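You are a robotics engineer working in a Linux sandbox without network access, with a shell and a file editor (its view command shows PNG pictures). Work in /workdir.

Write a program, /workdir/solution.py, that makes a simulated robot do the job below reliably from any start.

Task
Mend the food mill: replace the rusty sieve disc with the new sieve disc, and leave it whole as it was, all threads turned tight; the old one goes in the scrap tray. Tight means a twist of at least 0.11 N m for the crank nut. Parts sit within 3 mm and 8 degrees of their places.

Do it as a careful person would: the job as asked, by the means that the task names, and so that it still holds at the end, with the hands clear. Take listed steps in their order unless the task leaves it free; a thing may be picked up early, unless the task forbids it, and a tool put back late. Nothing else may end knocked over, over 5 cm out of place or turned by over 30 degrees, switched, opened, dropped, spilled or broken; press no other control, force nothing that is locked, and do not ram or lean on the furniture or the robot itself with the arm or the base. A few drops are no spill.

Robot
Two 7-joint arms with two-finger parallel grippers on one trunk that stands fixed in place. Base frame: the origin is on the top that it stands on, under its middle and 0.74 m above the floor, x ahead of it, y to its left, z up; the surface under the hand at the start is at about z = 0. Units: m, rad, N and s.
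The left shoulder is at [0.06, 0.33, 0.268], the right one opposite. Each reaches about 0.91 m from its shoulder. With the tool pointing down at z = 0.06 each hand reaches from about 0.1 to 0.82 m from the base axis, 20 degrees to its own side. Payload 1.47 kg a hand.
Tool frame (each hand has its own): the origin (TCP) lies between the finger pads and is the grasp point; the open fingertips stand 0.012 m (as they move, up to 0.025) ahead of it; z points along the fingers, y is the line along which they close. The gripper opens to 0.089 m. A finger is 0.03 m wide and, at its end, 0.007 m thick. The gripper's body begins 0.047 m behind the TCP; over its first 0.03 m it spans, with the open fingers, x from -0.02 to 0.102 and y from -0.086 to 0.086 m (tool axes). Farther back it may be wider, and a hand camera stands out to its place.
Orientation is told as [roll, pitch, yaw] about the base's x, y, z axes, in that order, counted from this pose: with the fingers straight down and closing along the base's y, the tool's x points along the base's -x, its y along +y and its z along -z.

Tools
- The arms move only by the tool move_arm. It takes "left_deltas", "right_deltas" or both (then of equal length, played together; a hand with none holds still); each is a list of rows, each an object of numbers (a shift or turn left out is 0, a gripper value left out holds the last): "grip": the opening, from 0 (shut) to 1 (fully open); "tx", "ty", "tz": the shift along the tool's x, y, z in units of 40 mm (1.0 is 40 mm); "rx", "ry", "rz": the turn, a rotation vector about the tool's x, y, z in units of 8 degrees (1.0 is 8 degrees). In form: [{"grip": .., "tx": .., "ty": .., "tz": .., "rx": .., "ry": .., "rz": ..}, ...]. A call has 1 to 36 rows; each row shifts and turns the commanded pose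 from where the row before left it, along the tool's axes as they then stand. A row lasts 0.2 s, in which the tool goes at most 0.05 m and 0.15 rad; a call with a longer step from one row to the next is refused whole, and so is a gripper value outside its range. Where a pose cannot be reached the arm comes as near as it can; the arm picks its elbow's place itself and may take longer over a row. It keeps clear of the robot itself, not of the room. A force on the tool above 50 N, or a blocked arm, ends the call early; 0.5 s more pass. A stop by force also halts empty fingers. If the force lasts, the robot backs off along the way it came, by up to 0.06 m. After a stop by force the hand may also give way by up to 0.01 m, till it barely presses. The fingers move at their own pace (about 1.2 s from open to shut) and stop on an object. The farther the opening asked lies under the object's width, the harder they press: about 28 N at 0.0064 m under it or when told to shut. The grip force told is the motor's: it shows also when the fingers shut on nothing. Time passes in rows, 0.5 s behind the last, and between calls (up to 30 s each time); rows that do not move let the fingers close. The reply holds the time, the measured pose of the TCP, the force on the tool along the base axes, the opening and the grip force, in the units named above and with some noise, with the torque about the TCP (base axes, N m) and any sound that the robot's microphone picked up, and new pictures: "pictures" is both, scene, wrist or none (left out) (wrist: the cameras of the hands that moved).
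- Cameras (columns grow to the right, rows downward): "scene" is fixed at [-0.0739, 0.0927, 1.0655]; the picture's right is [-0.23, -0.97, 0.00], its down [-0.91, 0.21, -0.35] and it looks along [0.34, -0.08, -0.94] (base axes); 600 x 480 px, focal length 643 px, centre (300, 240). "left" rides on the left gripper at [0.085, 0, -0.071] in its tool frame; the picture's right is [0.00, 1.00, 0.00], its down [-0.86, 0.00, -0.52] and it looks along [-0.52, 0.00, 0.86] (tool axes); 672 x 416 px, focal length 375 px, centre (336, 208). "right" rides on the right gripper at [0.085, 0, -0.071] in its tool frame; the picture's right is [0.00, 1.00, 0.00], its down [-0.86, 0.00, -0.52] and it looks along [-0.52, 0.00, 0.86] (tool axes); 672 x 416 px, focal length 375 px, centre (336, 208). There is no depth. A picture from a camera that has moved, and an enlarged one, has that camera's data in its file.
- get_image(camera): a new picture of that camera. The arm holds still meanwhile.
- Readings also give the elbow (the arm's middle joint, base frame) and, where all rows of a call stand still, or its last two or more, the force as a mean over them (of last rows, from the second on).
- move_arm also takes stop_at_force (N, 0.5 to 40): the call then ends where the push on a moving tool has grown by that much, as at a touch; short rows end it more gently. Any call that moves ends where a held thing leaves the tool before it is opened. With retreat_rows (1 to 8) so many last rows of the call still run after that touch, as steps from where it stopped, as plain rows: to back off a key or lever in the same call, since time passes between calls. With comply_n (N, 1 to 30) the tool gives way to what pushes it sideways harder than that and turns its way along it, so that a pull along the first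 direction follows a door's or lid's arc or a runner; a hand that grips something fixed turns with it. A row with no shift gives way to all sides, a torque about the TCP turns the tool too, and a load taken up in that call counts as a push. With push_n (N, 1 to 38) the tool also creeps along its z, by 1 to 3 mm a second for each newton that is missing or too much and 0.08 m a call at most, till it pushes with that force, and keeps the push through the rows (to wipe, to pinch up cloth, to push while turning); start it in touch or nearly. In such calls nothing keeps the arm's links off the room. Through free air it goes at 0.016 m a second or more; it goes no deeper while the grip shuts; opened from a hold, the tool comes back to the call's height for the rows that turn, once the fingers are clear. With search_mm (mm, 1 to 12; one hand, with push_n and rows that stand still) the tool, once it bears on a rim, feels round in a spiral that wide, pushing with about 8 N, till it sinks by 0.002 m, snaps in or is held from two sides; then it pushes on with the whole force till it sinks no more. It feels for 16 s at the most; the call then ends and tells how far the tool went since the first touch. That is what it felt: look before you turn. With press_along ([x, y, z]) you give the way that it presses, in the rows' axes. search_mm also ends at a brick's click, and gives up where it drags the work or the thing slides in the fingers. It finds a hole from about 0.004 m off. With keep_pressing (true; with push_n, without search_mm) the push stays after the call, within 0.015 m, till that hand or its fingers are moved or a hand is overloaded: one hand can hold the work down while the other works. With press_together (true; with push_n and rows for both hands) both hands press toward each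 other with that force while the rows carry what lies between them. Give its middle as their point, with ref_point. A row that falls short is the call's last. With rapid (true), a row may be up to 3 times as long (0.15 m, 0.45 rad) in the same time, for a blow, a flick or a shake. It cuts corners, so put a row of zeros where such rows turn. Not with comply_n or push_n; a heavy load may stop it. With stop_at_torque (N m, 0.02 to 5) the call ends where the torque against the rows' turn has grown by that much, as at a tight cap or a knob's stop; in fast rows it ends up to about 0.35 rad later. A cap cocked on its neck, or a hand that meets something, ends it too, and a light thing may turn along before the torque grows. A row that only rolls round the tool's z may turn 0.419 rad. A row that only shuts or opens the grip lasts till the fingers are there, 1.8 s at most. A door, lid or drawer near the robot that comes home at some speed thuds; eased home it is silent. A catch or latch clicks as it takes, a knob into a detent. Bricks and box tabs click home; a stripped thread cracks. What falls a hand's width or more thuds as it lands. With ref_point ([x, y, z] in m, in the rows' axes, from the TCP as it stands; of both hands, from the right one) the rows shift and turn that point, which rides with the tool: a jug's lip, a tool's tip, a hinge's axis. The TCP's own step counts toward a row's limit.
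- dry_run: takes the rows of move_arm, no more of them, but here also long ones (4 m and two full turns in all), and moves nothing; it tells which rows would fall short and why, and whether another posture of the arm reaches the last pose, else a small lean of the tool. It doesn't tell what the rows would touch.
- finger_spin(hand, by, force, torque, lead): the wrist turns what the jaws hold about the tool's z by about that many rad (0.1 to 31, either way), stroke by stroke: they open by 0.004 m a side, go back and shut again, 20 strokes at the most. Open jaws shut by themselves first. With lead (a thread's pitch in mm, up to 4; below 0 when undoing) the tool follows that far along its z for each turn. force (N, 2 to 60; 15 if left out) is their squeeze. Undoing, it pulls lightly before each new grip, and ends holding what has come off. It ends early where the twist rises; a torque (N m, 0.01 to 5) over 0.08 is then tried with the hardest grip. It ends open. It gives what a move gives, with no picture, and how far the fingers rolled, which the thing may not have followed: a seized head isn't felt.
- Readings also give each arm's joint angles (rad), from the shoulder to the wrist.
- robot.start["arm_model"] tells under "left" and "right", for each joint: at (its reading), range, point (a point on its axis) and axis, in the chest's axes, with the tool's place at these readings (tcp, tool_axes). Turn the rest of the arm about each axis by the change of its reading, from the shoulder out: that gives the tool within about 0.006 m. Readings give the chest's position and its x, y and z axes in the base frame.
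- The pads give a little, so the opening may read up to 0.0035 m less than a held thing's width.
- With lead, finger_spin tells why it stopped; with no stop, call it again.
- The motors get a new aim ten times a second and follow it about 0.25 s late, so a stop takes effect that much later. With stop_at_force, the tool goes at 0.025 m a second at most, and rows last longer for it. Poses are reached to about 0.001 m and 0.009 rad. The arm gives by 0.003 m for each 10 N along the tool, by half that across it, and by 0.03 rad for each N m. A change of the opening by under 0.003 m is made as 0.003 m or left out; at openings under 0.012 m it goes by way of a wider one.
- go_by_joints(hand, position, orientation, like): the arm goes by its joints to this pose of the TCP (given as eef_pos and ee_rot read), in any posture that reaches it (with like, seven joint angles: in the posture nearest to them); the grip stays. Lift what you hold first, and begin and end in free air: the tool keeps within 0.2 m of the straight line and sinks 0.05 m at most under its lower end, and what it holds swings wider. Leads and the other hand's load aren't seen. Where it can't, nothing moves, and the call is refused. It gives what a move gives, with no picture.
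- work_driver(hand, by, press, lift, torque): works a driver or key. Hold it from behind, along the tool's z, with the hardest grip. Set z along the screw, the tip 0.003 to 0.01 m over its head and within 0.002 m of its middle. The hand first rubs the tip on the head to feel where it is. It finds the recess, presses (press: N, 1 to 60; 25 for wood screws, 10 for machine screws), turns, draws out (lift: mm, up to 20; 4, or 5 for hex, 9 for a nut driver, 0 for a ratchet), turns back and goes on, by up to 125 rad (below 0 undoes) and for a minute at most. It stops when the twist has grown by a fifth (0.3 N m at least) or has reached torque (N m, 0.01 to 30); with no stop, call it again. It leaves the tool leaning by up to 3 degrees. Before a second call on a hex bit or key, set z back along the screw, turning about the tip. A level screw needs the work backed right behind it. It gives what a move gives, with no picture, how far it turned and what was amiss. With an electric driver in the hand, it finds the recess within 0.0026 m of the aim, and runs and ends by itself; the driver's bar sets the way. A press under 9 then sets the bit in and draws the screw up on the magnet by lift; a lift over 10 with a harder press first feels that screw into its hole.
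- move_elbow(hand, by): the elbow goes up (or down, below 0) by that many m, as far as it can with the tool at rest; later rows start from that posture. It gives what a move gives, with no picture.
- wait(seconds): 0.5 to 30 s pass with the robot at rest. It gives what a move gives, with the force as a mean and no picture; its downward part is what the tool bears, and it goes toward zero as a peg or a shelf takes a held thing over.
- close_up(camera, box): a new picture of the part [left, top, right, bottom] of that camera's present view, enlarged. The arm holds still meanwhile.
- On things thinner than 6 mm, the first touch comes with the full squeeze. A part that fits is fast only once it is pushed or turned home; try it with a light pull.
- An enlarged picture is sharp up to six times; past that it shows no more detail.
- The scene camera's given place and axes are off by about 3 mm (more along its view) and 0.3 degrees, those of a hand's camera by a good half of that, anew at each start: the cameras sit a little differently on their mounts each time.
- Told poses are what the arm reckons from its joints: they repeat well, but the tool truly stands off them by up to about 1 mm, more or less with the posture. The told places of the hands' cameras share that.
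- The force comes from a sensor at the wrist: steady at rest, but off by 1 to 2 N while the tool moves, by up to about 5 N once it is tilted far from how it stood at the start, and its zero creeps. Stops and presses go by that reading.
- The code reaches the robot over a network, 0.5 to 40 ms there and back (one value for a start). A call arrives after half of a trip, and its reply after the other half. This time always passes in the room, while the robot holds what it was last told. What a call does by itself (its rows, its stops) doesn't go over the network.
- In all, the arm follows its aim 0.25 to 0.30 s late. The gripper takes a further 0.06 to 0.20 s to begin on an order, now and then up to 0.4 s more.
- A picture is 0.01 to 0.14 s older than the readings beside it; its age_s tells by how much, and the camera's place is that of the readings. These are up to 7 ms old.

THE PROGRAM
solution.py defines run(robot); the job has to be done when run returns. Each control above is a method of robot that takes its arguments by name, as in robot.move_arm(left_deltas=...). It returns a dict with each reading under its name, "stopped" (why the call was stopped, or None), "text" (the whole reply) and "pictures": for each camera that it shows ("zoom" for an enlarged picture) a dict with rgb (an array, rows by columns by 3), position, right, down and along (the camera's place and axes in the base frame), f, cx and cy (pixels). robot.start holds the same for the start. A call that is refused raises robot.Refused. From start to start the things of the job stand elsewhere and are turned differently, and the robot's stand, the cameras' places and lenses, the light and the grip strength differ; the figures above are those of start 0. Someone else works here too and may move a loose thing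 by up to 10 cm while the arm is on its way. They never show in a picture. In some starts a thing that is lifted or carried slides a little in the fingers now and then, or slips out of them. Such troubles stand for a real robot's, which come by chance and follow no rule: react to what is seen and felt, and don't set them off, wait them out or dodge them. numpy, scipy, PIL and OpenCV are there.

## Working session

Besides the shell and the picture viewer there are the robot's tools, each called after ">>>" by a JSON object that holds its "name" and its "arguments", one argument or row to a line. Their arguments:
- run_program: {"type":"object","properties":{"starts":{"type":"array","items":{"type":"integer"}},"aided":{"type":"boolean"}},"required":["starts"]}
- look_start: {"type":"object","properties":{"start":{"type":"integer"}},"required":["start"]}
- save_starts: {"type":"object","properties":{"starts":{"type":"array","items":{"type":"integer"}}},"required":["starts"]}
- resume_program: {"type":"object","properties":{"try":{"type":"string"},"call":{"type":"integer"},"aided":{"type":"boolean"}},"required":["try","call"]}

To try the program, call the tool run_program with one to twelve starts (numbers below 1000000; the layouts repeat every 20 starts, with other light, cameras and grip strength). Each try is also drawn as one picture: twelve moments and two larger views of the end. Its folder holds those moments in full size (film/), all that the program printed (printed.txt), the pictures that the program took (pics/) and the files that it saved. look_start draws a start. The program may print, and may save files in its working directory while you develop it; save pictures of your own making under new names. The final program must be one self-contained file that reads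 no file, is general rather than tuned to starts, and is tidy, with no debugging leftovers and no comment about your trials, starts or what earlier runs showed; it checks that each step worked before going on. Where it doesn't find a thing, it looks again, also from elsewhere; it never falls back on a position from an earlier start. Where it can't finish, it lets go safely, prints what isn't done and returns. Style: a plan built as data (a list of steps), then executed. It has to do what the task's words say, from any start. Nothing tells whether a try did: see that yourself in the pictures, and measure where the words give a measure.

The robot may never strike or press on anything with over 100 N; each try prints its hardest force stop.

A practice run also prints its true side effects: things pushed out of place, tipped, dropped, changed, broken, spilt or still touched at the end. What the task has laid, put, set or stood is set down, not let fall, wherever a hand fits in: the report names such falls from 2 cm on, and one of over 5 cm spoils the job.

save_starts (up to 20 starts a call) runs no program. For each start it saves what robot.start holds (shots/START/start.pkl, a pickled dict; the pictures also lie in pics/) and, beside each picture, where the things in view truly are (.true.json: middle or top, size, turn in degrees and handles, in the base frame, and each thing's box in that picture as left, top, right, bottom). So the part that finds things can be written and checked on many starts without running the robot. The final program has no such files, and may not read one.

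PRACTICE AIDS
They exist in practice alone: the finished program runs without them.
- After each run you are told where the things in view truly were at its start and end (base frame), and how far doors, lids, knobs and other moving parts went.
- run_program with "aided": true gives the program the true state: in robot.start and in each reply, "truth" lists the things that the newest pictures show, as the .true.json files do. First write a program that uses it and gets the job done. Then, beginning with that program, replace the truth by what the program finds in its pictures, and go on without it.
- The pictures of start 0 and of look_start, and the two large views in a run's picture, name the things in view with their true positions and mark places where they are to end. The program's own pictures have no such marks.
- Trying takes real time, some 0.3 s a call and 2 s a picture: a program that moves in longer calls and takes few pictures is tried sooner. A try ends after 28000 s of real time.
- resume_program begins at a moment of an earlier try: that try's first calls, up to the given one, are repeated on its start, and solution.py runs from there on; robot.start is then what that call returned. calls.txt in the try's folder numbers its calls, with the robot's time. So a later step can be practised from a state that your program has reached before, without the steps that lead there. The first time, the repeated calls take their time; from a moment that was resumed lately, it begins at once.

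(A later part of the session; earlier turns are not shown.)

```bash
cd /workdir && ls && wc -l src/*.py
```

```text
a.png
aided1.py
b.png
build.py
dev.py
devhooks.py
e1.py
ed.py
m0.png
m1.png
m2l.pkl
m2left.pkl
m2r.pkl
m2right.pkl
m9r.pkl
mj2.pkl
mj9.pkl
mont.py
mot1.py
old
pics
runs
shots
solution.py
src
start0
t1.py
t2.py
t3.py
t4.py
t5.py
t6.py
t7.py
x1.py
x2.py
x3.py
x4.py
xdrop.py
  106 src/a_head.py
   98 src/b_shape.py
  186 src/c_things.py
  177 src/d_view.py
  255 src/e_find.py
  309 src/f_hand.py
   62 src/g_table.py
  233 src/h_scene.py
  244 src/i_handling.py
  206 src/j_job.py
   58 src/k_plan.py
 1934 total
```

```bash
cd /workdir && cat src/a_head.py src/b_shape.py src/c_things.py
```

```text
"""Mends the food mill: takes it apart, swaps the sieve disc and builds it up again.

Everything is found in the pictures of the hand cameras, by fitting edge models of the things.
Units are m, rad, N and s; places are in the robot's base frame. A hand's frame has its origin
at the TCP and the base's axes when the fingers point down: z runs from the fingers to the wrist,
y is the line along which they close, and the camera stands out towards -x.
"""
import copy
from contextlib import suppress
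from dataclasses import dataclass, field
from functools import cache, cached_property
from itertools import chain

import cv2
import numpy as np
from scipy.spatial import ConvexHull
from scipy.spatial.transform import Rotation

UP = np.array([0.0, 0.0, 1.0])


class Trouble(Exception):
    """Something did not go as planned; the step may be tried again."""


# ---------------------------------------------------------------- geometry

def wrap(angle, period=2 * np.pi):
    return (angle + period / 2) % period - period / 2


def heading(angle):
    return np.array([np.cos(angle), np.sin(angle), 0.0])


def turned(vector):
    return Rotation.from_rotvec(vector).as_matrix()


def at_height(point, z):
    return np.array([point[0], point[1], z])


def apart(a, b):
    """Distance of two places as seen from above."""
    return float(np.hypot(a[0] - b[0], a[1] - b[1]))


def ring(radius, z, count, x=0.0):
    angles = (np.arange(count) + 0.5) * 2 * np.pi / count
    return np.c_[x + radius * np.cos(angles), radius * np.sin(angles), np.full(count, z)]


def lattice(low, high, step):
    """Points that fill a box, at most step apart."""
    axes = [np.linspace(a, b, int(np.ceil(abs(b - a) / step)) + 1) for a, b in zip(low, high)]
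    return np.stack(np.meshgrid(*axes), -1).reshape(-1, 3)


@dataclass
class Pose:
    p: np.ndarray = field(default_factory=lambda: np.zeros(3))
    R: np.ndarray = field(default_factory=lambda: np.eye(3))

    @staticmethod
    def at(point, yaw=0.0, pitch=0.0):
        return Pose(np.array(point, float), turned(yaw * UP) @ turned([0, pitch, 0]))

    def __matmul__(self, other):
        return Pose(self.p + self.R @ other.p, self.R @ other.R)

    def inverse(self):
        return Pose(-self.R.T @ self.p, self.R.T)

    def apply(self, points):
        return np.asarray(points) @ self.R.T + self.p

    def raised(self, by):
        return Pose(self.p + by * UP, self.R)

    def backed(self, by):
        """Shifted along its own z."""
        return Pose(self.p + by * self.R[:, 2], self.R)

    def nudged(self, step, pivot):
        """Shifted by step[:3] and turned by step[3:] (outer axes) about a point of its own."""
        R = turned(step[3:]) @ self.R
        return Pose(self.apply(pivot) + step[:3] - R @ pivot, R)

    def angle_to(self, other):
        return float(np.arccos(np.clip((np.trace(self.R.T @ other.R) - 1) / 2, -1, 1)))

    @property
    def yaw(self):
        return float(np.arctan2(self.R[1, 0] - self.R[0, 1], self.R[0, 0] + self.R[1, 1]))

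    @property
    def lean(self):
        """The turn that is left without the yaw, as a rotation vector."""
        return Rotation.from_matrix(turned(-self.yaw * UP) @ self.R).as_rotvec()

    @property
    def tilt(self):
        return float(np.arccos(np.clip(self.R[2, 2], -1, 1)))


# ---------------------------------------------------------------- shapes

class Shape:
    """The edges of a thing, in its own frame, and the solids that may hide edges."""

    def __init__(self, middle=(0, 0, 0)):
        self.middle = np.array(middle, float)
        self.points, self.tangents = np.zeros((0, 3)), np.zeros((0, 3))
        self.tubes, self.solids = [], []

    @cached_property
    def underside(self):
        """The further edges that show from below."""
        return Shape()

    def edge(self, points, tangents):
        self.points = np.vstack([self.points, points])
        self.tangents = np.vstack([self.tangents, tangents])

    def circle(self, radius, z, count, x=0.0):
        self.edge(ring(radius, z, count, x), np.cross(UP, ring(1.0, 0.0, count)))

    def line(self, a, b, count):
        a, b = np.array(a, float), np.array(b, float)
        self.edge(a + np.linspace(0.12, 0.88, count)[:, None] * (b - a),
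                  np.tile((b - a) / np.linalg.norm(b - a), (count, 1)))

    def square(self, half, z, count):
        corners = ring(half * np.sqrt(2), z, 4)
        for k in range(4):
            self.line(corners[k - 1], corners[k], count)

    def tube(self, radius, a, b, count):
        """A round rod from a to b, of which the outline is seen."""
        self.tubes.append((radius, np.array(a, float), np.array(b, float), count))

    def cylinder(self, radius, z0, z1, x=0.0):
        self.solids.append(lambda p: (np.hypot(p[..., 0] - x, p[..., 1]) < radius) & (p[..., 2] > z0) & (p[..., 2] < z1))

    def box(self, low, high, frame=Pose()):
        def inside(p):
            p = frame.inverse().apply(p)
            return np.all((p > low) & (p < high), axis=-1)
        self.solids.append(inside)

    def outline(self, pose, eye):
        """Edge points and their tangents in the thing's own frame, as seen from eye."""
        eye = pose.inverse().apply(eye)
        sides = [self, self.underside] if eye[2] < 0 else [self]
        points, tangents = [side.points for side in sides], [side.tangents for side in sides]
        for radius, a, b, count in self.tubes:
            axis = (b - a) / np.linalg.norm(b - a)
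            out = (eye - a) - axis * ((eye - a) @ axis)
            distance = np.linalg.norm(out)
            if distance < 2 * radius:
                continue
            out, c = out / distance, radius / distance
            for side in (-1, 1):
                offset = radius * (c * out + side * np.sqrt(1 - c * c) * np.cross(axis, out))
                points.append(a + offset + np.linspace(0.08, 0.92, count)[:, None] * (b - a))
                tangents.append(np.tile(axis, (count, 1)))
        return np.vstack(points), np.vstack(tangents)

    def hides(self, pose, points, eye):
        """Which of the points this thing, standing at pose, hides from the eye."""
        back = pose.inverse()
        points, eye = back.apply(points), back.apply(eye)
        rays = eye - points
        rays /= np.linalg.norm(rays, axis=1, keepdims=True)
        steps = np.r_[np.arange(0.0012, 0.02, 0.0008), np.arange(0.02, 0.17, 0.0025)]
        probes = points[:, None] + steps[None, :, None] * rays[:, None]
        hidden = np.zeros(len(points), bool)
        for inside in self.solids:
            hidden |= inside(probes).any(axis=1)
        return hidden

    @cached_property
    def cloud(self):
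        """Points that fill the thing, 3 mm apart."""
        edges = np.vstack([self.points, self.underside.points])
        grid = lattice(edges.min(axis=0) - 0.003, edges.max(axis=0) + 0.003, 0.0015)
        grid = grid[np.any([inside(grid) for inside in self.solids], axis=0)]
        return np.vstack([edges, grid[np.unique(np.floor(grid / 0.003), axis=0, return_index=True)[1]]])

    @cached_property
    def aspects(self):
        """Directions all round, each with 48 of the edge points (from the middle) and tangents that show from there."""
        heights, angles = np.linspace(-0.995, 0.995, 160), 2.4 * np.arange(160)
        directions = np.c_[np.sqrt(1 - heights ** 2)[:, None] * np.c_[np.cos(angles), np.sin(angles)], heights]
        edges = []
        for eye in self.middle + 0.3 * directions:
            points, tangents = self.outline(Pose(), eye)
            shown = np.flatnonzero(~self.hides(Pose(), points, eye))
            shown = shown[np.linspace(0, len(shown) - 1, 48).astype(int)]
            edges.append(np.vstack([points[shown] - self.middle, tangents[shown]]))
        return directions.astype(np.float32), np.array(edges, np.float32)


# ---------------------------------------------------------------- the things of the job
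# Each has its origin on its axis, level with its underside. The mill's handle points along its -x.

RIM_Z, RIM_RADIUS, POST_TOP, PITCH = 0.0922, 0.0919, 0.119, 0.00125
TRAY_FLOOR = 0.004
PADS = np.array([0, 0, -0.019])     # where the pads meet a part, in the hand's frame


def rim_shape():
    shape = Shape((0, 0, RIM_Z))
    shape.circle(RIM_RADIUS, RIM_Z, 110)
    shape.circle(0.0867, RIM_Z, 110)
    shape.cylinder(0.004, 0.03, POST_TOP)
    return shape


def handle_shape():
    shape = Shape((0, 0, RIM_Z))
    shape.tube(0.011, (-0.115, 0, 0.0815), (-0.198, 0, 0.0815), 16)
    for y in (-0.01, 0.01):
        shape.line((-0.093, y, 0.0833), (-0.111, y, 0.0833), 4)
    return shape


def mill_cloud():
    """Points all over the top of the empty mill: its bowl, the bar across its bottom, its post and its handle."""
    bowl = [ring(radius, np.interp(radius, (0.061, 0.0877), (0.032, RIM_Z)), 300) for radius in np.arange(0.054, 0.092, 0.0015)]
    return np.vstack(bowl + [lattice((-0.054, -0.006, 0.032), (0.054, 0.006, 0.032), 0.002),
                             lattice((-0.003, -0.003, POST_TOP), (0.003, 0.003, POST_TOP), 0.002),
                             lattice((-0.205, -0.01, RIM_Z), (-0.092, 0.01, RIM_Z), 0.002)])


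def tray_shape():
    shape = Shape((0, 0, 0.02))
    shape.square(0.0798, 0.02, 24)
    shape.square(0.0772, 0.02, 16)
    shape.underside.square(0.0798, 0.0, 4)
    shape.box((-0.078, -0.078, 0.0), (0.078, 0.078, TRAY_FLOOR))
    return shape


def disc_shape():
    shape = Shape((0, 0, 0.008))
    shape.circle(0.0589, 0.0035, 90)
    shape.circle(0.011, 0.0035, 16)
    shape.circle(0.011, 0.02, 24)
    shape.circle(0.0045, 0.02, 12)
    shape.tube(0.011, (0, 0, 0.0035), (0, 0, 0.02), 4)
    shape.underside.circle(0.0589, 0.0, 90)
    shape.underside.circle(0.0045, 0.0, 12)
    shape.cylinder(0.0585, 0.0003, 0.0031)
    shape.cylinder(0.0106, 0.0003, 0.0197)
    return shape


def paddle_shape():
    shape = Shape((0, 0, 0.03))
    shape.circle(0.015, 0.018, 20)
    shape.circle(0.015, 0.0257, 30)
    shape.tube(0.015, (0, 0, 0.018), (0, 0, 0.0257), 3)
    shape.tube(0.011, (0, 0, 0.0257), (0, 0, 0.0578), 10)
    shape.circle(0.011, 0.0578, 24)
    shape.square(0.0075, 0.0578, 5)
    shape.square(0.0075, 0.068, 9)
    shape.circle(0.0045, 0.068, 12)
    for corner in ring(0.0075 * np.sqrt(2), 0.0578, 4):
        shape.line(corner, at_height(corner, 0.068), 3)
    shape.cylinder(0.0146, 0.018, 0.0254)
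    shape.cylinder(0.0106, 0.025, 0.0575)
    shape.box((-0.0072, -0.0072, 0.057), (0.0072, 0.0072, 0.0677))
    for k in range(3):
        blade = Pose.at((0, 0, 0.0136), k * 2 * np.pi / 3) @ Pose(R=turned([0.76, 0, 0]))
        corners = blade.apply([(0.014, -0.009, 0), (0.0507, -0.0167, 0), (0.0507, 0.0154, 0), (0.014, 0.0145, 0)])
        for a, b, count in zip(corners, corners[1:], (9, 6, 9)):
            shape.line(a, b, count)
        shape.box((0.014, -0.008, -0.0006), (0.049, 0.013, 0.0006), blade)
    return shape


def crank_shape():
    shape = Shape((0.03, 0, 0.01))
    shape.circle(0.0163, 0.0014, 30)
    shape.circle(0.0164, 0.014, 44)
    shape.tube(0.0164, (0, 0, 0.0014), (0, 0, 0.014), 4)
    shape.square(0.0081, 0.014, 8)
    shape.underside.square(0.0081, 0.0, 8)
    for y in (-0.008, 0.008):
        shape.line((0.012, y, 0.004), (0.068, y, 0.004), 14)
        shape.underside.line((0.012, y, 0.0), (0.073, y, 0.0), 14)
    shape.underside.line((0.0735, -0.008, 0.0), (0.0735, 0.008, 0.0), 5)
    shape.tube(0.0126, (0.0656, 0, 0.02), (0.0656, 0, 0.03), 4)
    shape.circle(0.0108, 0.0325, 14, x=0.0656)
    shape.cylinder(0.0159, 0.0017, 0.0137)
    shape.cylinder(0.0118, 0.016, 0.0305, x=0.0656)
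    shape.cylinder(0.0065, 0.0003, 0.017, x=0.0656)
    shape.box((0, -0.0077, 0.0003), (0.073, 0.0077, 0.0037))
    return shape


def nut_shape():
    shape = Shape((0, 0, 0.0085))
    shape.circle(0.0143, 0.017, 40)
    shape.circle(0.0143, 0.0036, 24)
    shape.circle(0.0043, 0.016, 12)
    shape.tube(0.0146, (0, 0, 0.0036), (0, 0, 0.017), 5)
    shape.underside.circle(0.012, 0.0, 30)
    shape.underside.circle(0.0043, 0.0, 12)
    shape.cylinder(0.0135, 0.004, 0.0157)
    return shape


@dataclass
class Hold:
    """A way to hold a part."""
    pose: Pose              # the part's, in the hand's frame
    width: float            # between the fingers
    cost: float


def grips_round(centre, width, count=42):
    """Grips, as (centre, line of closing, width), from all sides across an upright cylinder."""
    return [(np.array(centre), heading(angle), width) for angle in np.linspace(0.5 * np.pi, 2.5 * np.pi, count, endpoint=False)]


def grips_on_faces(centres, width):
    return [(np.array(centre), side * UP, width) for centre in centres for side in (-1, 1)]


def holds_by(grips, swings, shifts, cost=0.0):
    """The holds that come of swinging a part about the line of closing and shifting it between the pads."""
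    holds, easiest_up = [], turned([0, -0.28, 0]) @ UP      # the hand can lean farther with its camera upward
    for centre, closing, width in grips:
        back = heading(0) if closing[2] else UP
        for swing in swings:
            R = turned([0, swing, 0]) @ np.array([np.cross(closing, back), closing, back])
            beyond_righting = max(0.0, np.arccos(np.clip(R[:, 2] @ easiest_up, -1, 1)) - 0.8)
            holds += [Hold(Pose(PADS + shift - R @ centre, R), width,
                           cost + 0.5 * Pose(R=R).tilt + 1.5 * beyond_righting + 15 * np.linalg.norm(shift)) for shift in shifts]
    return holds


@dataclass(eq=False)
class Thing:
    name: str
    shape: Shape
    radius: float           # round the shape's middle
    fill: float             # the share of that circle that it covers
    colour: str
    patch: np.ndarray       # points on it that have that colour
    least: float            # the quality from which on a fit counts
    period: float = 0.0     # the turn after which it looks the same; 0 if it is round
    grips: list = ()        # those that it is fitted with
    other_grips: list = ()
    seat_z: float = 0.0     # its underside's height in the mill
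    entry_z: float = POST_TOP   # that height where it begins to slide on
    play: float = 0.0012    # how far it may be off there

    @cached_property
    def true_holds(self):
        return holds_by(self.grips, (0, -0.17, 0.17), [np.zeros(3)])

    @cached_property
    def all_holds(self):
        swings, shifts = np.radians(np.arange(0, 360, 12)), [np.array([x, 0, z]) for x in (0, -0.008, 0.008) for z in (0, -0.003, 0.006)]
        return holds_by(self.grips[::2] if len(self.grips) > 2 else self.grips, swings, shifts) + holds_by(self.other_grips, swings, shifts, 0.3)

    def is_held_true(self, pose):
        """Whether it can be fitted with this pose in the hand's frame."""
        return pose.tilt < 0.3 and bool(np.all(np.abs(pose.apply(self.grips[0][0]) - PADS) < (0.012, 0.004, 0.012)))


RIM, HANDLE, MILL_CLOUD = rim_shape(), handle_shape(), mill_cloud()
TRAY = Thing('scrap tray', tray_shape(), 0.11, 0.65, 'yellow', tray_shape().points[::2] * [0.99, 0.99, 1], 0.5, np.pi / 2)
OLD_DISC, NEW_DISC = (Thing(name, disc_shape(), 0.06, 0.9, colour, ring(0.045, 0.0035, 40), least, 0.0,
                            grips_round((0, 0, 0.013), 0.0215), grips_on_faces(ring(0.048, 0.0018, 24), 0.003), seat_z=0.032)
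                      for name, colour, least in (('rusty sieve disc', 'rust', 0.38), ('new sieve disc', 'grey', 0.5)))
PADDLE = Thing('paddle', paddle_shape(), 0.055, 0.25, 'any', ring(0.006, 0.068, 8), 0.42, 2 * np.pi,
               grips_round((0, 0, 0.045), 0.0218), seat_z=0.036, entry_z=POST_TOP - 0.018)
CRANK = Thing('crank', crank_shape(), 0.05, 0.25, 'red', ring(0.005, 0.03, 8, x=0.0656), 0.52, 2 * np.pi,
              grips_round((0, 0, 0.009), 0.0329, 2), grips_round((0, 0, 0.009), 0.0329, 18) + grips_round((0.0656, 0, 0.025), 0.0252, 18),
              seat_z=0.094, entry_z=0.104, play=0.0006)
NUT = Thing('crank nut', nut_shape(), 0.017, 0.8, 'black', ring(0.01, 0.017, 12), 0.4, 0.0,
            grips_round((0, 0, 0.0085), 0.0287), grips_on_faces([(0, 0, 0.0085)], 0.017), seat_z=0.1087)
STACK = (NEW_DISC, PADDLE, CRANK, NUT)
```

```bash
cd /workdir && cat src/d_view.py src/e_find.py
```

```text
# ---------------------------------------------------------------- pictures

COLOURS = {     # by the logarithms of red over green and of blue over green, and by green itself
    'any': lambda r, b, g: g >= 0,
    'red': lambda r, b, g: r > 0.5,
    'yellow': lambda r, b, g: (b < -0.4) & (r < 0.4),
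    'rust': lambda r, b, g: (r > 0.12) & (r - b > 0.3),
    'grey': lambda r, b, g: (np.abs(r) < 0.2) & (r - b < 0.3),
    'black': lambda r, b, g: (np.abs(r) < 0.22) & (g < 105),
}


def finger_reach(opening):
    """How far the fingertips stand ahead of the TCP."""
    return float(np.interp(opening, [0, 0.02, 0.033, 0.05, 0.07, 0.089], [0.0246, 0.0256, 0.025, 0.0231, 0.019, 0.0126]))


def finger_boxes(opening):
    """Boxes, by two corners in the hand's frame, that enclose the fingers."""
    tip, inner = -finger_reach(opening) - 0.0015, opening / 2 - 0.0005
    boxes = [(0.0165, 0.0095, 0.0, 0.022), (0.0175, 0.016, 0.02, 0.045), (0.0185, 0.033, 0.04, 0.058), (0.0185, 0.06, 0.056, 0.075)]
    return [((-half, side * inner, tip + z0), (half, side * (inner + thick), tip + z1)) for side in (1, -1) for half, thick, z0, z1 in boxes]


def sample(image, x, y, nearest=False):
    """The image's values at these columns and rows; zero outside."""
    count, width = x.size, 1024
    maps = np.full((2, count // width + 1, width), -9, np.float32)
    maps.reshape(2, -1)[:, :count] = np.clip(x, -9, 9000).ravel(), np.clip(y, -9, 9000).ravel()
    values = cv2.remap(image, maps[0], maps[1], cv2.INTER_NEAREST if nearest else cv2.INTER_LINEAR)
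    return values.reshape((-1,) + image.shape[2:])[:count].reshape(x.shape + image.shape[2:])


class View:
    """A picture with its camera. mount is the camera's true place in the frame of its told one."""

    def __init__(self, picture, hand_pose, opening, mount):
        rgb = np.asarray(picture['rgb'], np.float32)
        axes = np.array([picture['right'], picture['down'], picture['along']], float).T
        self.told = Pose(np.array(picture['position'], float), Rotation.from_matrix(axes).as_matrix())
        self.camera, self.hand_pose = self.told @ mount, hand_pose
        self.f, self.centre = picture['f'], np.array([picture['cx'], picture['cy']]) - 0.5
        self.tone = cv2.GaussianBlur(np.log(rgb + 25), (0, 0), 0.8)
        smooth = cv2.GaussianBlur(rgb, (0, 0), 1.2)
        self.tint = np.dstack([np.log((smooth[..., [0, 2]] + 10) / (smooth[..., [1]] + 10)), smooth[..., 1]])
        self.free = np.ones(rgb.shape[:2], np.uint8)
        for box in finger_boxes(opening):
            corners = self.project(hand_pose.apply(lattice(*box, 1.0)))
            cv2.fillConvexPoly(self.free, cv2.convexHull(corners.astype(np.int32)), 0)
        self.free[:3] = self.free[-3:] = self.free[:, :3] = self.free[:, -3:] = 0
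        self.table_tint = None
        self._fields = {}

    def in_hand_frame(self):
        view = copy.copy(self)
        view.camera = self.hand_pose.inverse() @ self.camera
        return view

    def project(self, points):
        local = self.camera.inverse().apply(points)
        return self.centre + self.f * local[..., :2] / np.maximum(local[..., 2:], 0.005)

    def pixel_size(self, point):
        return float(np.linalg.norm(point - self.camera.p)) / self.f

    def at(self, image, points):
        pixels = self.project(points)
        return sample(image, pixels[..., 0], pixels[..., 1], nearest=True)

    def sees(self, points):
        return self.at(self.free, points) > 0

    def commonest_tint(self):
        """The commonest colour that is not a grey: from high above the table, the table's."""
        tints = self.tint[self.free > 0][::7, :2]
        tints = tints[np.linalg.norm(tints, axis=1) > 0.18]
        if len(tints) < 500:
            raise Trouble('the table is not in view')
        counts, r, b = np.histogram2d(*tints.T, bins=24, range=[(-1.2, 1.2)] * 2)
        i, j = np.unravel_index(counts.argmax(), counts.shape)
        return np.median(tints[np.linalg.norm(tints - (r[i] + 0.05, b[j] + 0.05), axis=1) < 0.15], axis=0)

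    def shows_table(self, points):
        off = np.linalg.norm(self.at(self.tint, points)[..., :2] - self.table_tint, axis=-1)
        return self.sees(points) & (off < 0.45 * np.linalg.norm(self.table_tint))

    def open_to(self, points, others):
        """Which of the points are in view and not hidden by one of the other (shape, pose)."""
        keep = self.sees(points)
        for shape, pose in others:
            if keep.any():
                keep[keep] = ~shape.hides(pose, points[keep], self.camera.p)
        return keep

    def shows(self, colour, points, others=()):
        """Of the points that can be seen, the share that has this colour."""
        if not COLOURS[colour](*self.at(self.tint, points).T).any():
            return 0.0
        tints = self.at(self.tint, points[self.open_to(points, others)])
        return float(COLOURS[colour](*tints.T).sum() / max(len(tints), 4))

    def edge_field(self, blur=0.0):
        """Per pixel, the edge's direction as a doubled angle, with a length of 0 to 1 for its clearness."""
        if blur not in self._fields:
            if blur:
                self._fields[blur] = cv2.GaussianBlur(self.edge_field(), (0, 0), blur) * float(np.hypot(1, blur / 1.5))
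            else:
                gx, gy = (cv2.Sobel(self.tone, cv2.CV_32F, *order) / 8 for order in ((1, 0), (0, 1)))
                xx, yy, xy = (gx * gx).sum(2), (gy * gy).sum(2), (gx * gy).sum(2)
                weight = self.free / (xx + yy + 0.06 ** 2)
                self._fields[blur] = np.dstack([(xx - yy) * weight, 2 * xy * weight]).astype(np.float32)
        return self._fields[blur]

    def normals(self, points, tangents):
        pixels = self.project(points)
        along = self.project(points + 1e-4 * tangents) - pixels
        along /= np.linalg.norm(along, axis=-1, keepdims=True) + 1e-9
        return pixels, np.stack([-along[..., 1], along[..., 0]], -1)

    def edges(self, shape, pose, others=(), in_view=True):
        """The shape's edge points and tangents (own frame) that neither it nor the other (shape, pose) hide."""
        points, tangents = shape.outline(pose, self.camera.p)
        keep = self.sees(pose.apply(points)) if in_view else np.ones(len(points), bool)
        for other, where in [(shape, pose), *others]:
            keep[keep] = ~other.hides(where, pose.apply(points[keep]), self.camera.p)
        return points[keep], tangents[keep]

    def agreement(self, points, tangents, shifts=np.zeros((1, 3)), blur=0.0):
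        """For each shift, the sum of how well the picture's edges lie along the given ones (up to 1 each)."""
        _, n = self.normals(points, tangents)
        doubled = np.c_[n[:, 0] ** 2 - n[:, 1] ** 2, 2 * n[:, 0] * n[:, 1]].astype(np.float32).ravel()
        local = self.camera.inverse().apply(points).astype(np.float32)
        shifts = (shifts @ self.camera.R).astype(np.float32)
        sums = []
        for chunk in np.array_split(shifts, len(shifts) // 2000 + 1):
            x, y, z = (local[None, :, k] + chunk[:, None, k] for k in range(3))
            scale = np.float32(self.f) / np.maximum(z, np.float32(0.005))
            found = sample(self.edge_field(blur), x * scale + float(self.centre[0]), y * scale + float(self.centre[1]))
            sums.append(found.reshape(len(chunk), -1) @ doubled)
        return np.concatenate(sums)

    def agreements(self, shape, middles, turns, blur):
        """For many poses at once, given by the shape's middle and a rotation matrix each: the mean agreement."""
        directions, edges = shape.aspects
        middles, turns = self.camera.inverse().apply(middles).astype(np.float32), (self.camera.R.T @ turns).astype(np.float32)
        means = []
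        for chunk in np.array_split(np.arange(len(middles)), len(middles) // 2000 + 1):
            aspect = (-np.einsum('ni,nij->nj', middles[chunk], turns[chunk]) @ directions.T).argmax(axis=1)
            points, tangents = np.split(turns[chunk] @ edges[aspect].transpose(0, 2, 1), 2, axis=2)
            points += middles[chunk, :, None]
            x, y = (points[:, k] / np.maximum(points[:, 2], np.float32(0.005)) for k in (0, 1))
            dx, dy = tangents[:, 0] - x * tangents[:, 2], tangents[:, 1] - y * tangents[:, 2]
            found = sample(self.edge_field(blur), float(self.f) * x + float(self.centre[0]), float(self.f) * y + float(self.centre[1]))
            means.append(((found[..., 0] * (dy * dy - dx * dx) - found[..., 1] * 2 * dx * dy) / (dx * dx + dy * dy + 1e-6)).mean(axis=1))
        return np.concatenate(means)

    def pull(self, points, tangents, reach):
        """Where the picture's edges within reach (pixels) pull these points to: targets, normals, weights."""
        pixels, normals = self.normals(points, tangents)
        offsets = np.arange(-round(2 * reach) - 2, round(2 * reach) + 3) / 2
        across = pixels[:, None] + offsets[None, :, None] * normals[:, None]
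        side = np.c_[normals[:, 1], -normals[:, 0]][:, None]
        profile = sum(sample(self.tone, *np.moveaxis(across + k * side, -1, 0)) for k in (-2, -1, 0, 1, 2)) / 5
        slope = np.linalg.norm(profile[:, 2:] - profile[:, :-2], axis=2)
        before, middle, after = slope[:, :-2], slope[:, 1:-1], slope[:, 2:]
        merit = np.sqrt(middle) * ((middle >= before) & (middle > after)) * np.exp(-(offsets[2:-2] / reach) ** 2)
        best = np.arange(len(pixels)), merit.argmax(axis=1)
        bend = np.minimum((before - 2 * middle + after)[best], -1e-6)
        offset = offsets[2:-2][best[1]] + np.clip(0.5 * (before - after)[best] / bend, -0.5, 0.5) / 2
        clearness = (merit[best] > 0) * middle[best] ** 2 / (middle[best] ** 2 + 0.05 ** 2)
        return pixels + offset[:, None] * normals, normals, np.sqrt(clearness / (1 + (2 * offset / reach) ** 2)) / 2

    def misfit(self, points, pull):
        targets, normals, weights = pull
        return ((self.project(points) - targets) * normals).sum(1) * weights


# ---------------------------------------------------------------- fitting shapes to pictures

FLAT = np.array([0.005, 0.005, 0, 0, 0, 0.1])       # slack of x, y, z and the turns for a thing that stands


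def quality(views, shape, pose, others=()):
    """How well the pictures show the shape's edges, from 0 to 1; a shape that is mostly out of view counts less."""
    total, count = 0.0, 0
    for view in views:
        points, tangents = view.edges(shape, pose, others)
        total += view.agreement(pose.apply(points), tangents @ pose.R.T)[0]
        count += len(points)
    return float(total / max(count, 0.2 * len(shape.points), 16))


def search(views, shape, guesses, span, others=()):
    """Slides each guessed pose over a grid (span: half its sides); gives the best place of each, best first."""
    span = np.array(span, float)
    pixel = min(view.pixel_size(guesses[0].apply(shape.middle)) for view in views)
    places = 40000 / len(guesses) if span.max() > 0.05 else 600
    step = max(1.6 * pixel, 2 * (np.prod(span[span > 0]) / places) ** (1 / np.count_nonzero(span)))
    shifts = np.stack(np.meshgrid(*[np.arange(-round(s / step), round(s / step) + 1) * step for s in span]), -1).reshape(-1, 3)
    found = []
    for pose in guesses:
        scores, count = 0.0, 1
        for view in views:
            points, tangents = view.edges(shape, pose, others, in_view=False)
            blur = round(step / view.pixel_size(pose.apply(shape.middle))) / 2
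            scores = scores + view.agreement(pose.apply(points), tangents @ pose.R.T, shifts, blur)
            count += len(points)
        found.append((scores.max() / count, Pose(pose.p + shifts[scores.argmax()], pose.R)))
    return [pose for _, pose in sorted(found, key=lambda item: -item[0])]


def gauss_newton(misfit, state, slack):
    """One step for the state, whose parts may stray from zero by about slack (0: fixed)."""
    free = np.flatnonzero(slack)
    base = misfit(state)
    columns = np.array([(misfit(state + 1e-5 * np.eye(len(state))[k]) - base) / 1e-5 for k in free]).T
    prior = 1 / np.asarray(slack, float)[free] ** 2
    state = state.copy()
    state[free] -= np.linalg.solve(columns.T @ columns + np.diag(prior), columns.T @ base + prior * state[free])
    return state


def refine(views, shape, guess, slack, others=()):
    """The pose near guess that lays the shape's edges on those of the views."""
    state = np.zeros(6)
    for turn, reach in enumerate((4, 3, 2, 2, 1.5, 1.5)):
        pose = guess.nudged(state, shape.middle)
        if turn % 3 == 0:
            edges = [(view, *view.edges(shape, pose, others)) for view in views]
        pulls = [(view, points, view.pull(pose.apply(points), tangents @ pose.R.T, reach))
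                 for view, points, tangents in edges if len(points) >= 10]
        if not pulls:
            break
        state = gauss_newton(lambda trial: np.concatenate([view.misfit(guess.nudged(trial, shape.middle).apply(points), pull)
                                                           for view, points, pull in pulls]), state, slack)
    return guess.nudged(state, shape.middle)


def locate(views, shape, guesses, span, slack, others=()):
    """Searches round the guesses and refines the best few; gives the best quality with its pose."""
    chosen = []
    for pose in search(views, shape, guesses, span, others):
        if len(chosen) < 4 or len(chosen) < 6 and all(pose.angle_to(other) > 0.3 for other in chosen):
            chosen.append(pose)
    fits = [refine(views, shape, pose, slack, others) for pose in chosen]
    return max(((quality(views, shape, pose, others), pose) for pose in fits), key=lambda item: item[0])


def calibrate(views, centre):
    """From views of the rim with the hand turned different ways: the camera's mount and the rim's centre."""
    def rim_for(state):
        for view in views:
            view.camera = view.told @ Pose(state[:3], turned(state[3:6]))
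        return Pose(centre + np.r_[state[6:], 0])

    def misfit(state):
        rim = rim_for(state)
        return np.concatenate([view.misfit(rim.apply(points), pull) for view, points, pull in pulls])

    rims = [locate([view], RIM, [Pose(centre)], (0.008, 0.008, 0.006), (0.005, 0.005, 0.005, 0.01, 0.01, 0))[1] for view in views]
    state = np.zeros(8)
    for reach in (2, 3, 3, 2, 2, 1.5, 1.5):
        pulls = []
        for view, rim in zip(views, rims):
            points, tangents = view.edges(RIM, rim)
            pulls.append((view, points, view.pull(rim.apply(points), tangents @ rim.R.T, reach)))
        state = gauss_newton(misfit, state, [0.003] * 3 + [0.004] * 3 + [0.01] * 2)
        rims = [rim_for(state)] * len(views)
    return Pose(state[:3], turned(state[3:6])), rims[0].p


# ---------------------------------------------------------------- finding the things

ROBOT_FEET = [(0.06, 0.33), (0.06, -0.33), (0.0, 0.0)]


def find_rim(views, near, span, others=(), depth=0.0):
    """The foot of the mill's axis, within span of near; depth is the doubt about the camera's height."""
    score, pose = locate(views, RIM, [Pose(near)], (span, span, depth), (0.01, 0.01, depth, 0, 0, 0), others)
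    note('rim', score, pose.p)  #D
    return at_height(pose.p, 0.0) if score > 0.5 else None


def find_handle(views, centre, others=()):
    """The yaw of the mill that stands at centre, from its red handle."""
    spine = np.linspace((-0.12, 0, 0.09), (-0.195, 0, 0.09), 16)
    guesses = [Pose.at(centre, yaw) for yaw in np.radians(np.arange(0, 360, 0.75))]
    guesses = [pose for pose in guesses if any(view.shows('red', pose.apply(spine), others) > 0.8 for view in views)]
    if not guesses:
        return None
    pose = refine(views, HANDLE, max(guesses, key=lambda guess: quality(views, HANDLE, guess, others)), (0, 0, 0, 0, 0, 0.1), others)
    note('handle', quality(views, HANDLE, pose, others), np.degrees(pose.yaw))  #D
    return pose.yaw if quality(views, HANDLE, pose, others) > 0.5 else None


def blots(view, thing, near, span):
    """Places round near where something of about the thing's size lies on the bare table, likeliest first."""
    cell = 0.004
    steps = np.arange(-span - thing.radius - 0.03, span + thing.radius + 0.03, cell)
    grid = np.stack(np.meshgrid(near[0] + steps, near[1] + steps, [thing.shape.middle[2]]), -1)[:, :, 0]
    table = view.shows_table(grid).astype(np.float32)
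    cover = view.sees(grid) - table
    reach = int((thing.radius + 0.022) / cell)
    radii = cell * np.hypot(*np.mgrid[-reach:reach + 1, -reach:reach + 1])
    inner, outer = radii < thing.radius, (radii > thing.radius + 0.006) & (radii < thing.radius + 0.022)
    fill, spill, bare = (cv2.filter2D(image, -1, kernel / kernel.sum(), borderType=cv2.BORDER_CONSTANT)
                         for image, kernel in ((cover, inner), (cover, outer), (table, outer)))
    score = cv2.GaussianBlur((fill - spill) / thing.fill, (0, 0), max(1.0, 0.2 * thing.radius / cell))
    peaks = (score >= cv2.dilate(score, np.ones((9, 9)))) & (score > 0.25) & (bare > 0.25)
    peaks &= np.linalg.norm(grid[..., :2] - near[:2], axis=-1) < span
    for foot in ROBOT_FEET:
        peaks &= np.linalg.norm(grid[..., :2] - foot, axis=-1) > 0.09
    return grid[peaks][np.argsort(-score[peaks])][:5]


def yaws_of(thing, step=0.2):
    return np.linspace(0, thing.period, max(1, int(thing.period / step)), endpoint=False)


def about_middle(thing, middle, R):
    return Pose(middle - R @ thing.shape.middle, R)


def find_standing(view, thing, near, span, others=(), expected=None):
    """The quality and the pose of a thing that stands where it is expected, or on the table within span of near."""
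    slack = FLAT * [1, 1, 1, 1, 1, thing.period > 0]
    fits = []
    if expected is not None:
        guesses = [expected.nudged(np.r_[np.zeros(5), yaw], thing.shape.middle) for yaw in ((-0.2, 0, 0.2) if thing.period else (0,))]
        fits.append(locate([view], thing.shape, guesses, (0.012, 0.012, 0), slack, others))
    if not fits or fits[0][0] < thing.least + 0.15:
        reach = max(0.012, 0.4 * thing.radius)
        for middle in blots(view, thing, near, span):
            guesses = [about_middle(thing, middle, turned(yaw * UP)) for yaw in yaws_of(thing)]
            fits.append(locate([view], thing.shape, guesses, (reach, reach, 0), slack, others))
    note('standing', thing.name, [(round(s, 2), p.p.round(3), view.shows(thing.colour, p.apply(thing.patch), others)) for s, p in fits])  #D
    fits = [(score, pose) for score, pose in fits if score > thing.least and view.shows(thing.colour, pose.apply(thing.patch), others) > 0.45]
    return max(fits, key=lambda item: item[0], default=(0, None))


def find_near(views, part, expected, others=(), loose=False):
    """The part's pose at about the expected place, or None. A loose part may also be higher, lower or tipped."""
    slack = FLAT * [1, 1, 1, 1, 1, part.period > 0] + np.array([0, 0, 0.003, 0.03, 0.1, 0]) * loose
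    pitches = (0, 0.12, 0.24, 0.36) if loose and part is CRANK else (expected.lean[1],)
    fits = []
    for turns in (np.arange(-2, 3) * 0.06, yaws_of(part, 0.1)) if part.period else ([0.0],):
        if not fits or fits[0][0] < part.least + 0.1:
            guesses = [Pose.at(expected.p, expected.yaw + turn, pitch) for pitch in pitches for turn in turns]
            fits.append(locate(views, part.shape, guesses, (0.006, 0.006, 0.004 * loose), slack, others))
    score, pose = max(fits, key=lambda fit: fit[0])
    note('near', part.name, score, pose.p * 1e3, np.degrees(pose.yaw), np.degrees(pose.lean), len(fits))  #D
    return pose if score > part.least else None


def find_held(view, part, hold):
    """The part's pose in the hand's frame: as it last was, rolled between the pads, or slid; None if it is not seen."""
    views, twist = [view.in_hand_frame()], 0.04 if part.period else 0
    pivot = hold.inverse().apply(PADS)

    def guesses(start, axis, step, count):
        return [start.nudged(np.r_[0, 0, 0, k * step * axis], pivot) for k in range(-count, count + 1)]

    rolls = guesses(hold, hold.R[:, 2], 0.05, 7 if part.period else 0)
    best = locate(views, part.shape, rolls, (0.004, 0, 0), (0.003, 0.0005, 0.0005, 0.01, 0.04, twist))
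    for count in (5, 18):
        if count == 5 or best[0] < part.least + 0.1:
            swings = [pose for roll in rolls[1::2] or rolls for pose in guesses(roll, np.array([0, 1, 0]), 0.09, count)]
            slid = locate(views, part.shape, swings, (0.012, 0, 0.014), (0.003, 0.0005, 0.003, 0.01, 0.06, twist))
            note('held', part.name, best[0], best[1].p * 1e3, np.degrees(best[1].lean), np.degrees(best[1].yaw - hold.yaw), '|', slid[0], slid[1].p * 1e3, np.degrees(slid[1].lean), np.degrees(slid[1].yaw - hold.yaw))  #D
            best = slid if slid[0] > best[0] + 0.05 else best
    return best[1] if best[0] > part.least else None


def coloured(views, part, points, may_hide=0):
    """Those of the points at which two views or more show the part's colour, and the others do not tell against it."""
    seen = np.array([view.sees(points) for view in views])
    shown = seen & [COLOURS[part.colour](*view.at(view.tint, points).T) & ~view.shows_table(points) for view in views]
    return points[shown.sum(axis=0) >= np.maximum(2, seen.sum(axis=0) - may_hide)]


def breed(views, part, anchors, on_table):
    """Tries the part in random attitudes with its colour at the anchors, and climbs from the best to a few good poses."""
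    random, shape, count = np.random.default_rng(len(anchors)), part.shape, min(200000, 2000 * len(anchors))
    turns = Rotation.random(count, random_state=random).as_matrix()
    middles = random.choice(anchors, count) + random.uniform(-0.002, 0.002, (count, 3))
    middles += np.einsum('nij,nj->ni', turns, shape.middle - random.choice(part.patch, count))
    if on_table:
        outermost = shape.cloud[ConvexHull(shape.cloud).vertices[::3]] - shape.middle
        middles[:, 2] = -(turns[:, 2].astype(np.float32) @ outermost.T.astype(np.float32)).min(axis=1)

    def scores(middles, turns, spread):
        return sum(view.agreements(shape, middles, turns, round(spread / view.pixel_size(anchors[0])) / 2) for view in views)

    order = np.argsort(-scores(middles, turns, min(0.008, 0.25 * part.radius)))
    middles, turns = middles[order], turns[order]
    for spread, count in ((0.005, 3000), (0.004, 1500), (0.003, 800), (0.002, 400), (0.0015, 250), (0.001, 150), (0.001, 100)):
        steps = random.normal(0, 0.6 * spread, (count, 24, 6)) * (np.arange(24) > 0)[:, None]
        middles = (middles[:count, None] + steps[:len(middles), :, :3]).reshape(-1, 3)
        turns = turned(steps[:len(turns), :, 3:].reshape(-1, 3) / (0.7 * part.radius)) @ np.repeat(turns[:count], 24, axis=0)
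        found = scores(middles, turns, spread).reshape(-1, 24)
        order = (24 * np.arange(len(found)) + found.argmax(axis=1))[np.argsort(-found.max(axis=1))]
        middles, turns = middles[order], turns[order]
    poses = []
    for middle, R in zip(middles, turns):
        pose = about_middle(part, middle, R)
        if len(poses) < 8 and all(np.linalg.norm(pose.p - other.p) + 0.02 * np.linalg.norm((R - other.R)[:, 2 * (not part.period):]) > 0.006 for other in poses):
            poses.append(pose)
    return poses


def find_fallen(views, part, near, span, mill, others, guesses=()):
    """The part's pose, however it lies in the mill or on the table within span of near; None if it is not seen."""
    def in_mill(points):
        return np.linalg.norm((points - mill.p)[:, :2], axis=1) < RIM_RADIUS + 0.015

    guesses = list(guesses)
    inside = mill.p + lattice((-0.11, -0.11, 0.035), (0.11, 0.11, 0.14), 0.004)
    outside = at_height(near, 0.0) + lattice((-span, -span, 0.005), (span, span, min(0.06, 2 * part.radius)), 0.005)
    outside = outside[~in_mill(outside) & (np.linalg.norm(mill.inverse().apply(outside)[:, :2] / (0.07, 0.02) + (2.2, 0), axis=1) > 1)]
    for anchors, on_table in ((coloured(views, part, inside[in_mill(inside)], may_hide=1), False), (coloured(views, part, outside), True)):
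        note('anchors', len(anchors))  #D
        guesses += breed(views, part, anchors, on_table) if len(anchors) else []
    fits = []
    for guess in guesses:
        pose = refine(views, part.shape, guess, (0.003, 0.003, 0.003, 0.1, 0.1, 0.1), others)
        if pose.apply(part.shape.cloud)[:, 2].min() > -0.005:
            fits.append((quality(views, part.shape, pose, others), pose))
    note('fallen', part.name, [(round(s, 2), p.p.round(3), round(np.degrees(p.tilt))) for s, p in sorted(fits, key=lambda f: -f[0])[:6]])  #D
    score, pose = max(fits, key=lambda fit: fit[0], default=(0, None))
    return pose if score > part.least - 0.05 else None
```

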